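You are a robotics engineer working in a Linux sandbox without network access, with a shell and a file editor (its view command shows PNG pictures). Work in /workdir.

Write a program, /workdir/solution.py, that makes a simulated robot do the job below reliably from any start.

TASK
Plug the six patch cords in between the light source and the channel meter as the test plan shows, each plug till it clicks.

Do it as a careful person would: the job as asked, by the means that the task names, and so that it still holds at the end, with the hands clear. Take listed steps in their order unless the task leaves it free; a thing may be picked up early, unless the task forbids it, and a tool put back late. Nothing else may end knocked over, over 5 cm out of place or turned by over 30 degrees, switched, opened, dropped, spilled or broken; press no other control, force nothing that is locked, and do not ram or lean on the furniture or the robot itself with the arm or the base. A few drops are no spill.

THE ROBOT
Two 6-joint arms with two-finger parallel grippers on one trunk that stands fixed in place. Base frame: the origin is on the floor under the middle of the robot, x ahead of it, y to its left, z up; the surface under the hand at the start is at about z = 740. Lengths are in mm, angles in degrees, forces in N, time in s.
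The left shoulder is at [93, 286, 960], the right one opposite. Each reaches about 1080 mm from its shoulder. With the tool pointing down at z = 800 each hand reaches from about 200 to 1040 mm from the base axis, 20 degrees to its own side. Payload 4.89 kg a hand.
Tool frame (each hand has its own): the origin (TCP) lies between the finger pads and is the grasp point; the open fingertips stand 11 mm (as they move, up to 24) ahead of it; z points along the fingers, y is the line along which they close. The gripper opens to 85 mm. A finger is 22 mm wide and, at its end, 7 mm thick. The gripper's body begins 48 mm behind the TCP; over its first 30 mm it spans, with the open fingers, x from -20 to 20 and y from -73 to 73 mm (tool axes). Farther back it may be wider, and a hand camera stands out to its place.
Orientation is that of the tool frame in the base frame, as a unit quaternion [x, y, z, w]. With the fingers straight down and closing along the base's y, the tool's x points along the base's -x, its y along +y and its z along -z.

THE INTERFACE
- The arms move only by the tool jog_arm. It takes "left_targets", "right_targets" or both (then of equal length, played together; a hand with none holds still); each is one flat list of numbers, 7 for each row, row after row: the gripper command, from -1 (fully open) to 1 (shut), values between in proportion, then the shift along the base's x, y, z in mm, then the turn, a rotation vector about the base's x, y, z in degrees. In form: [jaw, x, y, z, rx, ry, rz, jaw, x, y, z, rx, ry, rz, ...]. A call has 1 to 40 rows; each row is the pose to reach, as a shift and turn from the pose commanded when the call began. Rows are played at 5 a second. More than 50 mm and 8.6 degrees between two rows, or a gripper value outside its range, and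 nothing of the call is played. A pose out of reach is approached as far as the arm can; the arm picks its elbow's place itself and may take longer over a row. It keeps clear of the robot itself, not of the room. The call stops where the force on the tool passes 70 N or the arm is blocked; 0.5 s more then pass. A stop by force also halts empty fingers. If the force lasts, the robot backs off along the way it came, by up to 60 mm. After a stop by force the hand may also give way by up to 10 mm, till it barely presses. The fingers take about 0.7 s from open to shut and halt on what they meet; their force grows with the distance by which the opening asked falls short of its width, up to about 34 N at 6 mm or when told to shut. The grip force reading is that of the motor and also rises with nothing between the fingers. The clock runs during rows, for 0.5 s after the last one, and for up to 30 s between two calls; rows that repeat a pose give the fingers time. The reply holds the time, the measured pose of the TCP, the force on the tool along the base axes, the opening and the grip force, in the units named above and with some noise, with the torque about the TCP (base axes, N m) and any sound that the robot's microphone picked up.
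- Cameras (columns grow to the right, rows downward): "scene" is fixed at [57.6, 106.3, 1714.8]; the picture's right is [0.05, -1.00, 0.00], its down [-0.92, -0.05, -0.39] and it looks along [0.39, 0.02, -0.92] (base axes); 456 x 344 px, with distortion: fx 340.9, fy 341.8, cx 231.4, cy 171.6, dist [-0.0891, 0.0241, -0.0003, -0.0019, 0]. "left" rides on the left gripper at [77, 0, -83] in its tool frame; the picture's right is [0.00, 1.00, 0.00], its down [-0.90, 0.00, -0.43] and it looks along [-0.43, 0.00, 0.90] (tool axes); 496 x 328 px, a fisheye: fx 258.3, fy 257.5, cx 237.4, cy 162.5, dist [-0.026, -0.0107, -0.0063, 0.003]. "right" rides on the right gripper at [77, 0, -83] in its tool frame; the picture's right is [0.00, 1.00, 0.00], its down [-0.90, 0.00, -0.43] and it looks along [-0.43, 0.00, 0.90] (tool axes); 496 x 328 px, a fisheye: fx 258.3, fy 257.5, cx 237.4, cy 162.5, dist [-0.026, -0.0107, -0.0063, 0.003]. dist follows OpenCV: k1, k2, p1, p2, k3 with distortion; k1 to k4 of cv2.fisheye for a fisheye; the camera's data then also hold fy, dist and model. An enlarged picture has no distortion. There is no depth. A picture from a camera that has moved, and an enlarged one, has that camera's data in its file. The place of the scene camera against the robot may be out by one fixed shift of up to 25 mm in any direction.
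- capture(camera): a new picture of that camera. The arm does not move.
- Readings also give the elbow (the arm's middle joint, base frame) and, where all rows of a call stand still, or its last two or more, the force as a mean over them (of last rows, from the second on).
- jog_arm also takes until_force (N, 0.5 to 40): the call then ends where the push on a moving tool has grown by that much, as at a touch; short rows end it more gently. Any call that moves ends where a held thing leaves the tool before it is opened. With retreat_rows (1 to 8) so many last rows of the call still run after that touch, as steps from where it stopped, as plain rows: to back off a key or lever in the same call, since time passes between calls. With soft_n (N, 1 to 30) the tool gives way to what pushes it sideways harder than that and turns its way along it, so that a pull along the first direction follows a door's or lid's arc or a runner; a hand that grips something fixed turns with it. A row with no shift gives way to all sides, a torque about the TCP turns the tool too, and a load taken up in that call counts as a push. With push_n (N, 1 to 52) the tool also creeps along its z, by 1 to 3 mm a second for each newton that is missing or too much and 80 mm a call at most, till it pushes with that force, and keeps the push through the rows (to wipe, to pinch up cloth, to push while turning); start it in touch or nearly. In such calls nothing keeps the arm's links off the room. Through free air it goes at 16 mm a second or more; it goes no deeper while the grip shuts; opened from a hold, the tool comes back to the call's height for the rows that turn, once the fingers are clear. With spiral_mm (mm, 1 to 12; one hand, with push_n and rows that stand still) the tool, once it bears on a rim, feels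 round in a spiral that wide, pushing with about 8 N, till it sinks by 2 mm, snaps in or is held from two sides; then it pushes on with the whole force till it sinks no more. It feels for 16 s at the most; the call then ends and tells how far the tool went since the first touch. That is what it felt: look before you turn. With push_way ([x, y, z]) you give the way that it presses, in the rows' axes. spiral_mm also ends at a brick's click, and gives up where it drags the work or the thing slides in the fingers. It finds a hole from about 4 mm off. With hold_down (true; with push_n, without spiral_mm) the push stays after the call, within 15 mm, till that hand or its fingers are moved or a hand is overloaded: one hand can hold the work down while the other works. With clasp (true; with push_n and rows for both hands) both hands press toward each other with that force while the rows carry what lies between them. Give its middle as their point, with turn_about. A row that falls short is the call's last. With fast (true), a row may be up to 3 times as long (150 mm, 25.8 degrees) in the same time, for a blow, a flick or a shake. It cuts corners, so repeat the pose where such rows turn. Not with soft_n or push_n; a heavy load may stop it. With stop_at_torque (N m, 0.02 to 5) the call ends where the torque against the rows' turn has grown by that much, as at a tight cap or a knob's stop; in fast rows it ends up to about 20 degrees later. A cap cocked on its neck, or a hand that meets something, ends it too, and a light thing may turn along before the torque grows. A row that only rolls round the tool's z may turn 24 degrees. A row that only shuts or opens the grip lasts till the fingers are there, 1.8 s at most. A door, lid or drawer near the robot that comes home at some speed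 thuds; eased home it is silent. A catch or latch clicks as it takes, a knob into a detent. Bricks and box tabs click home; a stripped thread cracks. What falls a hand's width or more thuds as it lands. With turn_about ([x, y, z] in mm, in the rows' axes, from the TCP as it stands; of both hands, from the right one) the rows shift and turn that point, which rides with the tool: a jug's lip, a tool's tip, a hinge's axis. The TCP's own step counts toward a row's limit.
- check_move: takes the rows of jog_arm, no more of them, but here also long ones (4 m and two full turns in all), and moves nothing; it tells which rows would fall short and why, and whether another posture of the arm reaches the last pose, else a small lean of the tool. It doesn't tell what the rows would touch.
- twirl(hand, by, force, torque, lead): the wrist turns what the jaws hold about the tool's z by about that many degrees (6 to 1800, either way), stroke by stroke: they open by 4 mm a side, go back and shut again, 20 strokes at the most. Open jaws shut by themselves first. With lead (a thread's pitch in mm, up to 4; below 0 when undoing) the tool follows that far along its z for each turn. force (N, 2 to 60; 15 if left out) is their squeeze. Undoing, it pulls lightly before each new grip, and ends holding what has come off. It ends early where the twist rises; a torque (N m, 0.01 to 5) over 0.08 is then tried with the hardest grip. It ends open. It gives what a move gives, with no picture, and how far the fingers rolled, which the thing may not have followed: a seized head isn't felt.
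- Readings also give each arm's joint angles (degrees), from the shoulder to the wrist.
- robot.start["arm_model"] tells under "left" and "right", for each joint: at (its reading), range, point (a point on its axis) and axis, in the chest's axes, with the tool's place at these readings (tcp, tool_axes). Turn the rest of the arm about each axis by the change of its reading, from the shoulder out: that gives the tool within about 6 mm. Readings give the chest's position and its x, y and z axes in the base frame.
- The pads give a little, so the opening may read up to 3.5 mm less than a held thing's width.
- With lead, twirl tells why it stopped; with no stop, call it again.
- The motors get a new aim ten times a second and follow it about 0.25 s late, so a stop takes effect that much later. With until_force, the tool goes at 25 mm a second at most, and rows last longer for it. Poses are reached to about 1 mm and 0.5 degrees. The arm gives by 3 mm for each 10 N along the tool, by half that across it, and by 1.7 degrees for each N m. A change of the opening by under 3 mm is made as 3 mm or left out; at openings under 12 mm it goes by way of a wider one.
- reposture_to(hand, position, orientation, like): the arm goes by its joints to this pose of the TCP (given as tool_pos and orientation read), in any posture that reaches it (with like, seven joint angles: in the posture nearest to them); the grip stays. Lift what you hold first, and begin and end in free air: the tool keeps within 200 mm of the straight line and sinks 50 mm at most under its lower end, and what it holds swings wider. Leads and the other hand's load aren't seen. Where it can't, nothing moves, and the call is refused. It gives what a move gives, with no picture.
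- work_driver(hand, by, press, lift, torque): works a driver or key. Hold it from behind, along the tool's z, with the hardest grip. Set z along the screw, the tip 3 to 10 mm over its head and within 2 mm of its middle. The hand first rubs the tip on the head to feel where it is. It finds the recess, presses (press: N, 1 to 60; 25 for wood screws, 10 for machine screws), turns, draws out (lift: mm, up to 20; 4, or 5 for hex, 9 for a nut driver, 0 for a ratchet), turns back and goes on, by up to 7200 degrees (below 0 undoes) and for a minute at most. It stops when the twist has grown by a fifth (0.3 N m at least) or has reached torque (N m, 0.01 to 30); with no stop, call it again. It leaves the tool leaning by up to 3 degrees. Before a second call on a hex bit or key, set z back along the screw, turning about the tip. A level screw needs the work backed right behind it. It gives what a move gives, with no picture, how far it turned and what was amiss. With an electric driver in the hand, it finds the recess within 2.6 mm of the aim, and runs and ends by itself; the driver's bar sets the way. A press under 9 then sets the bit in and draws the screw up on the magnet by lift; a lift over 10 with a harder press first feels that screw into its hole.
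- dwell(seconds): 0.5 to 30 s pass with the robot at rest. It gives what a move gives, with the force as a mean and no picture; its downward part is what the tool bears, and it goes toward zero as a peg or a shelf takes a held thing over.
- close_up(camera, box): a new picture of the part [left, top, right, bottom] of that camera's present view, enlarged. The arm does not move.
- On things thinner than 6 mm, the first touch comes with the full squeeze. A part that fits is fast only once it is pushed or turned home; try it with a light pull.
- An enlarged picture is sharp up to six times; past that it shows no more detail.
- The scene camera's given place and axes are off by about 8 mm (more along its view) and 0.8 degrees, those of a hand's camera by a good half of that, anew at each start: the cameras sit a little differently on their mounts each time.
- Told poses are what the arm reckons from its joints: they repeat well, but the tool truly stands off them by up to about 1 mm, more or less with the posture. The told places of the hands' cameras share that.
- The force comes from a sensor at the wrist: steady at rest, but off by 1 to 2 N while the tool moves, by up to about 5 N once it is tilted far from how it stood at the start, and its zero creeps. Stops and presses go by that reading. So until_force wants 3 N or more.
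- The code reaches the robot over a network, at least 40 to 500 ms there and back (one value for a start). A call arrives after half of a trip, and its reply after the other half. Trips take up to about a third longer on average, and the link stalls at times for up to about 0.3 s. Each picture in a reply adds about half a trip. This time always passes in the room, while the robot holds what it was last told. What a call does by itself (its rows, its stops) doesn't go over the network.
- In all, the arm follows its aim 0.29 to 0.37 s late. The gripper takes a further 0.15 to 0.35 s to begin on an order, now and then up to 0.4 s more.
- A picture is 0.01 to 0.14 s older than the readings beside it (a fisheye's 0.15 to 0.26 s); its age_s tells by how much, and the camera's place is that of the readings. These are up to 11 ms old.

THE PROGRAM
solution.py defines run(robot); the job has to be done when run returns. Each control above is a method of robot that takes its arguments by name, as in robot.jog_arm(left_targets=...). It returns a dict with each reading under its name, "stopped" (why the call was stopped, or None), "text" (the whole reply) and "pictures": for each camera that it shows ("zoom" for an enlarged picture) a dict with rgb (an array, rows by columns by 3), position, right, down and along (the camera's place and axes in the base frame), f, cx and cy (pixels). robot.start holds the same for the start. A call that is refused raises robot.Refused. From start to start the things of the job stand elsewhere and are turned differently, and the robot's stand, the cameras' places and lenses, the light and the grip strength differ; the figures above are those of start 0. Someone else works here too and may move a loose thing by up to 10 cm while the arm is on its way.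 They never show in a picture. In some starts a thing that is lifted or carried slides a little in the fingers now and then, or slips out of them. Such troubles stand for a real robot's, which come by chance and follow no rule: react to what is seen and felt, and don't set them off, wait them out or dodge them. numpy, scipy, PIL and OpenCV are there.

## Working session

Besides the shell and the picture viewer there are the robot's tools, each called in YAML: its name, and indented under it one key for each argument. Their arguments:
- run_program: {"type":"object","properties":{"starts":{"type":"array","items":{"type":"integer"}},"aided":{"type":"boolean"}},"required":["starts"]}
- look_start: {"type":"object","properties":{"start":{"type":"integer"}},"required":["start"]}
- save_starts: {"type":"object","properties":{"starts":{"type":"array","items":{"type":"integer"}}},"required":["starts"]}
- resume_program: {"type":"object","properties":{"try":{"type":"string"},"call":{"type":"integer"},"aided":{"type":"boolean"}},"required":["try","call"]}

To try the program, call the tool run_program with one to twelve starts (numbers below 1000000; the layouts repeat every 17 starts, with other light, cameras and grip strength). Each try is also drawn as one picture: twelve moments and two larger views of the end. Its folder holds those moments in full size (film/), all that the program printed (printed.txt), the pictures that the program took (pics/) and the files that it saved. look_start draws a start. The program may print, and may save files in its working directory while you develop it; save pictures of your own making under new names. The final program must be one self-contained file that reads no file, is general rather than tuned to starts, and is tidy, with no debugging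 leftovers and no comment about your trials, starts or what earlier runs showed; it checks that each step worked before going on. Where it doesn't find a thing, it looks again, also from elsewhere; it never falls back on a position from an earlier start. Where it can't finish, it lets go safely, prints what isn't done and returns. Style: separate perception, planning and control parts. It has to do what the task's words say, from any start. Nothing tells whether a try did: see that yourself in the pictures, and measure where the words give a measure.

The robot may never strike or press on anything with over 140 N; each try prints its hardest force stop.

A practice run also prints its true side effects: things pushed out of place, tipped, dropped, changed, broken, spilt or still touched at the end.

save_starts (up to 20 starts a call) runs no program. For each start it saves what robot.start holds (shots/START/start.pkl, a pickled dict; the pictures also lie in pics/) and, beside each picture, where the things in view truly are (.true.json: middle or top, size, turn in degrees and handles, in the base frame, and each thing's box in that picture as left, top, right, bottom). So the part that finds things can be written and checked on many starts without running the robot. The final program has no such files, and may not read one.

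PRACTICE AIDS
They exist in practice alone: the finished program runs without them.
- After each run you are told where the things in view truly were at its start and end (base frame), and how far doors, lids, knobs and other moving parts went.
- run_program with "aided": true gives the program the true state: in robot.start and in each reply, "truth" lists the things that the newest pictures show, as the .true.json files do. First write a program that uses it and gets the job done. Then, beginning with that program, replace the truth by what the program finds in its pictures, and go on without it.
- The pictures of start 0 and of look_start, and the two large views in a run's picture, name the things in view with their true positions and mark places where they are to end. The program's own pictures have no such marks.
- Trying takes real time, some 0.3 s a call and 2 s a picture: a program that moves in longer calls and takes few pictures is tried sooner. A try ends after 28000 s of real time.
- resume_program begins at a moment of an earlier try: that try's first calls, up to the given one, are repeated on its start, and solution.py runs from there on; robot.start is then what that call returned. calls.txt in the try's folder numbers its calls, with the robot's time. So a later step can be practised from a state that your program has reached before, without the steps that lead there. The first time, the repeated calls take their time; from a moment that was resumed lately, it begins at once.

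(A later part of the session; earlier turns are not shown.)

View /workdir/v/end_panels.png

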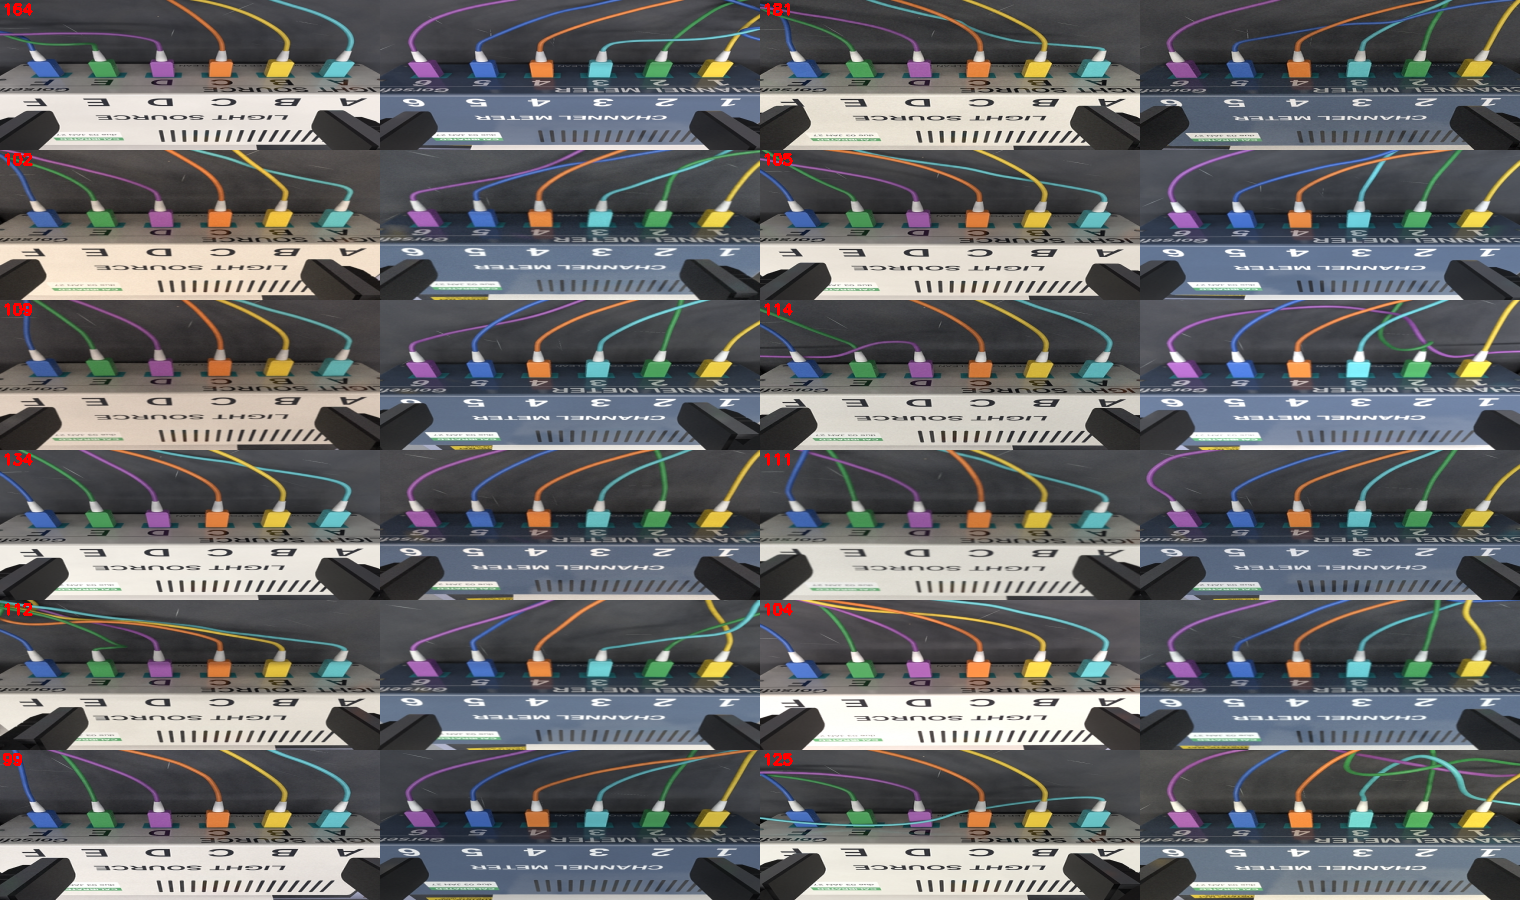

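View /workdir/v/story112.png

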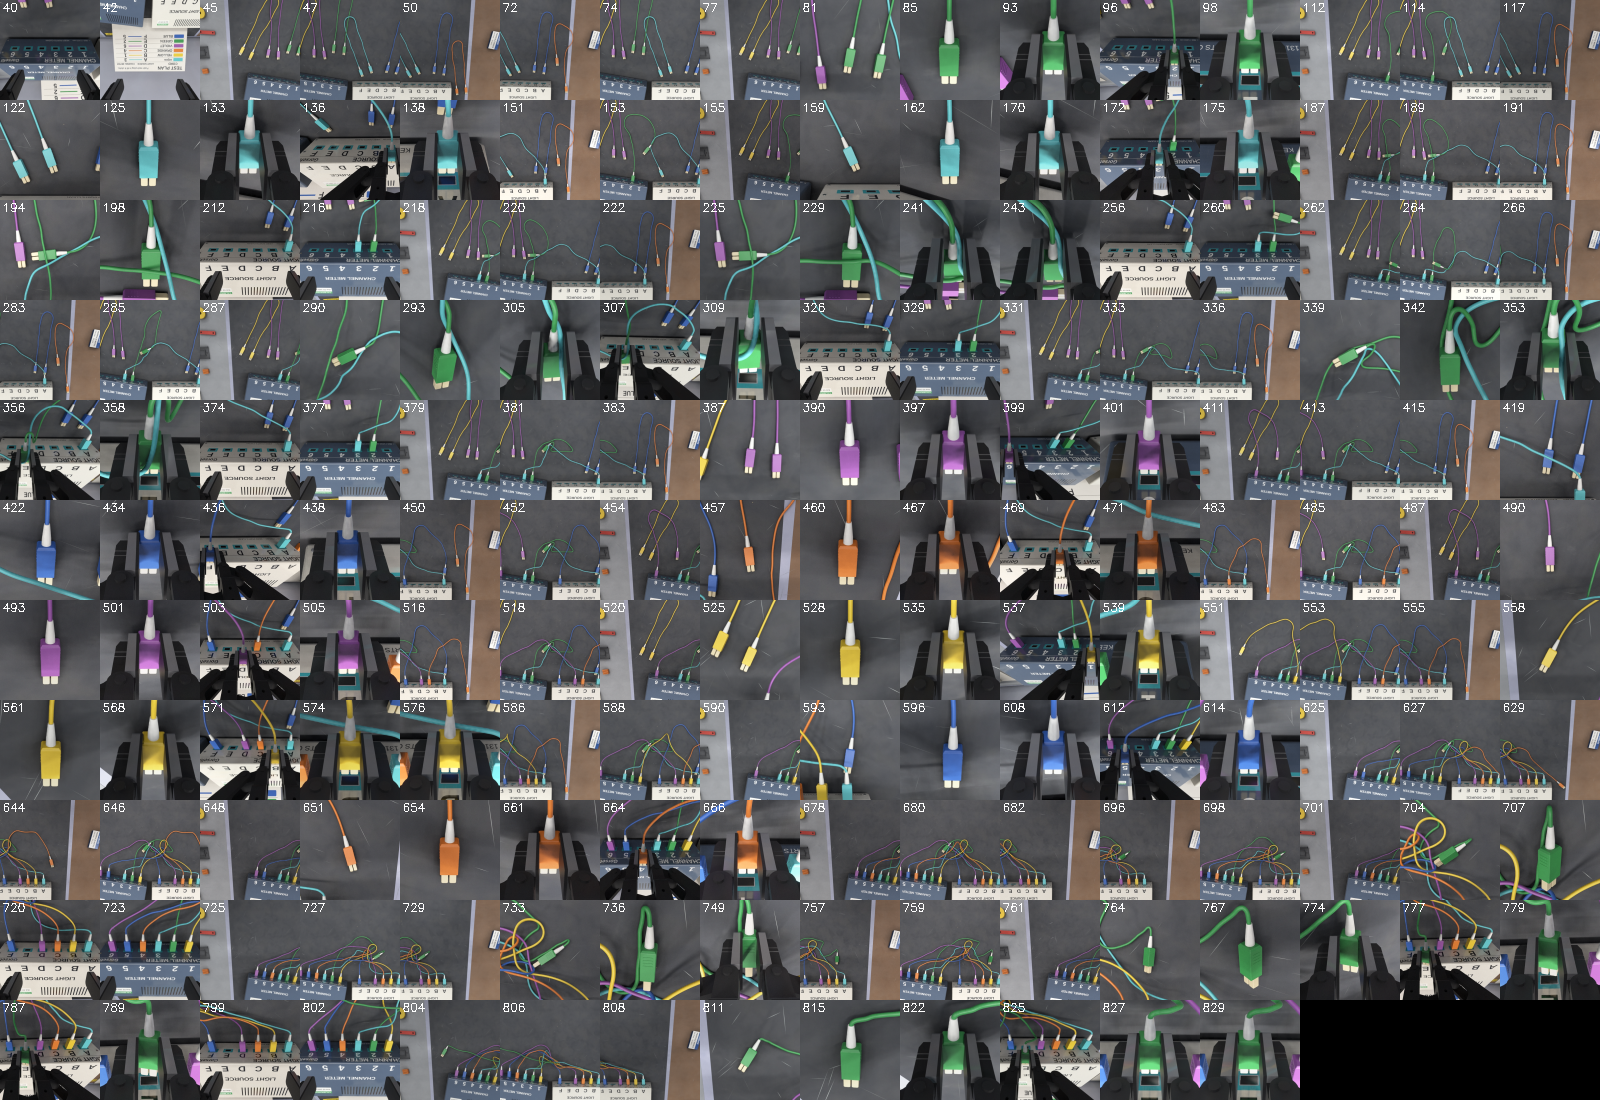

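View /workdir/v/story164.png

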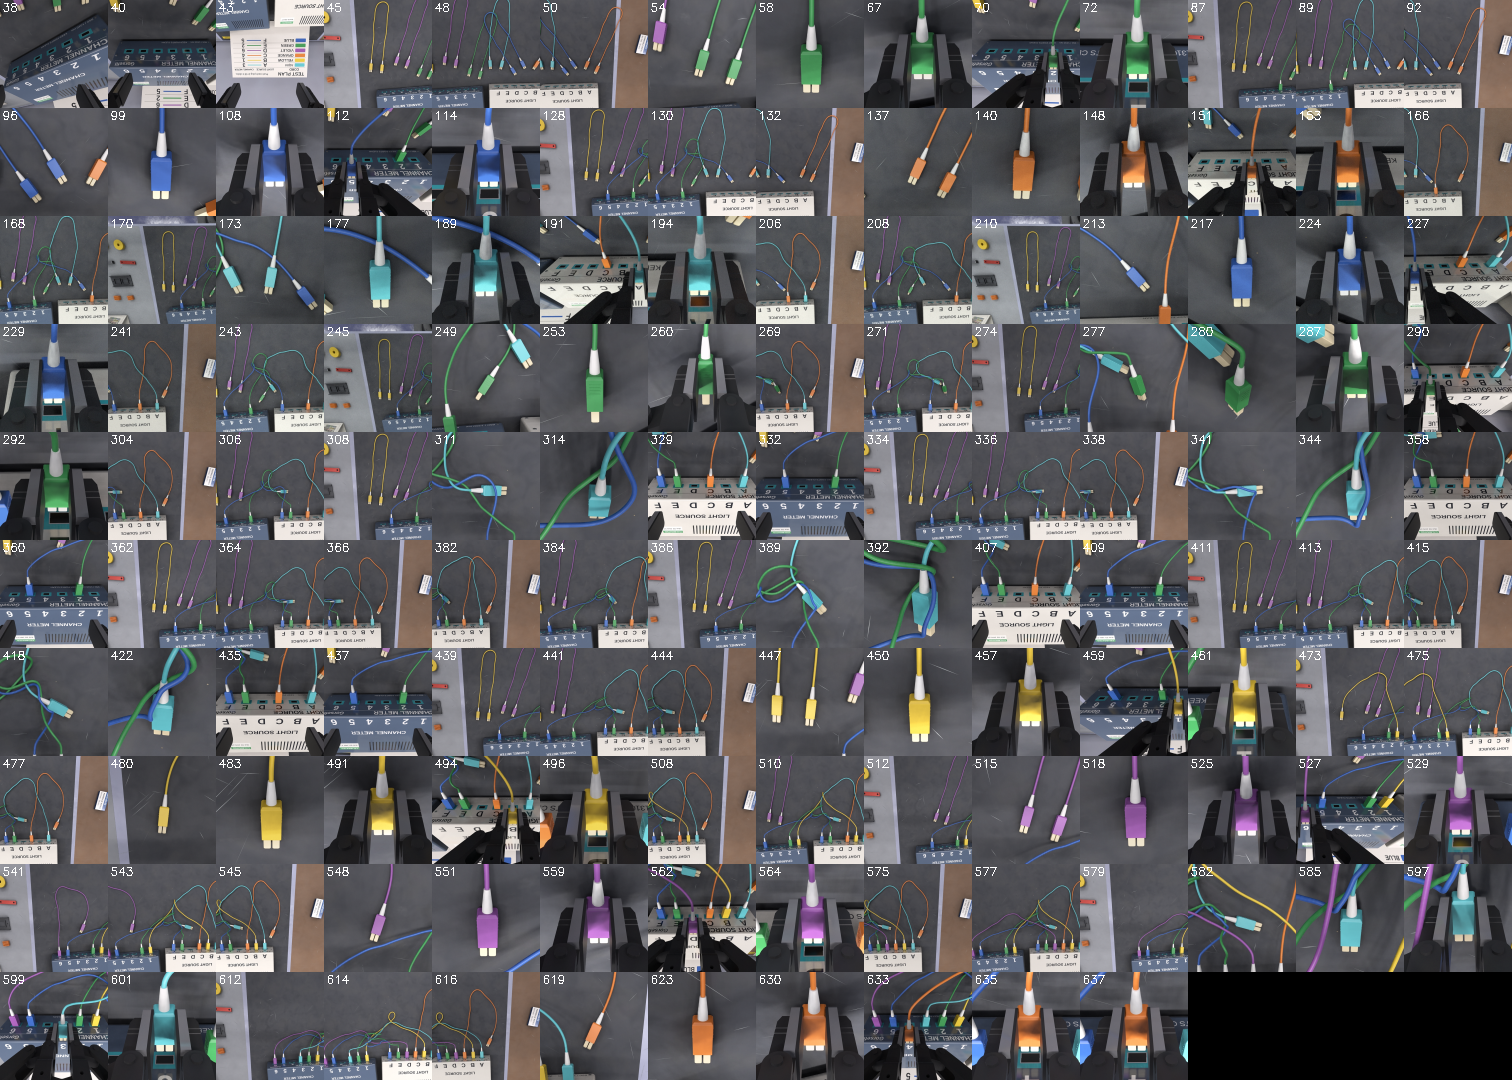

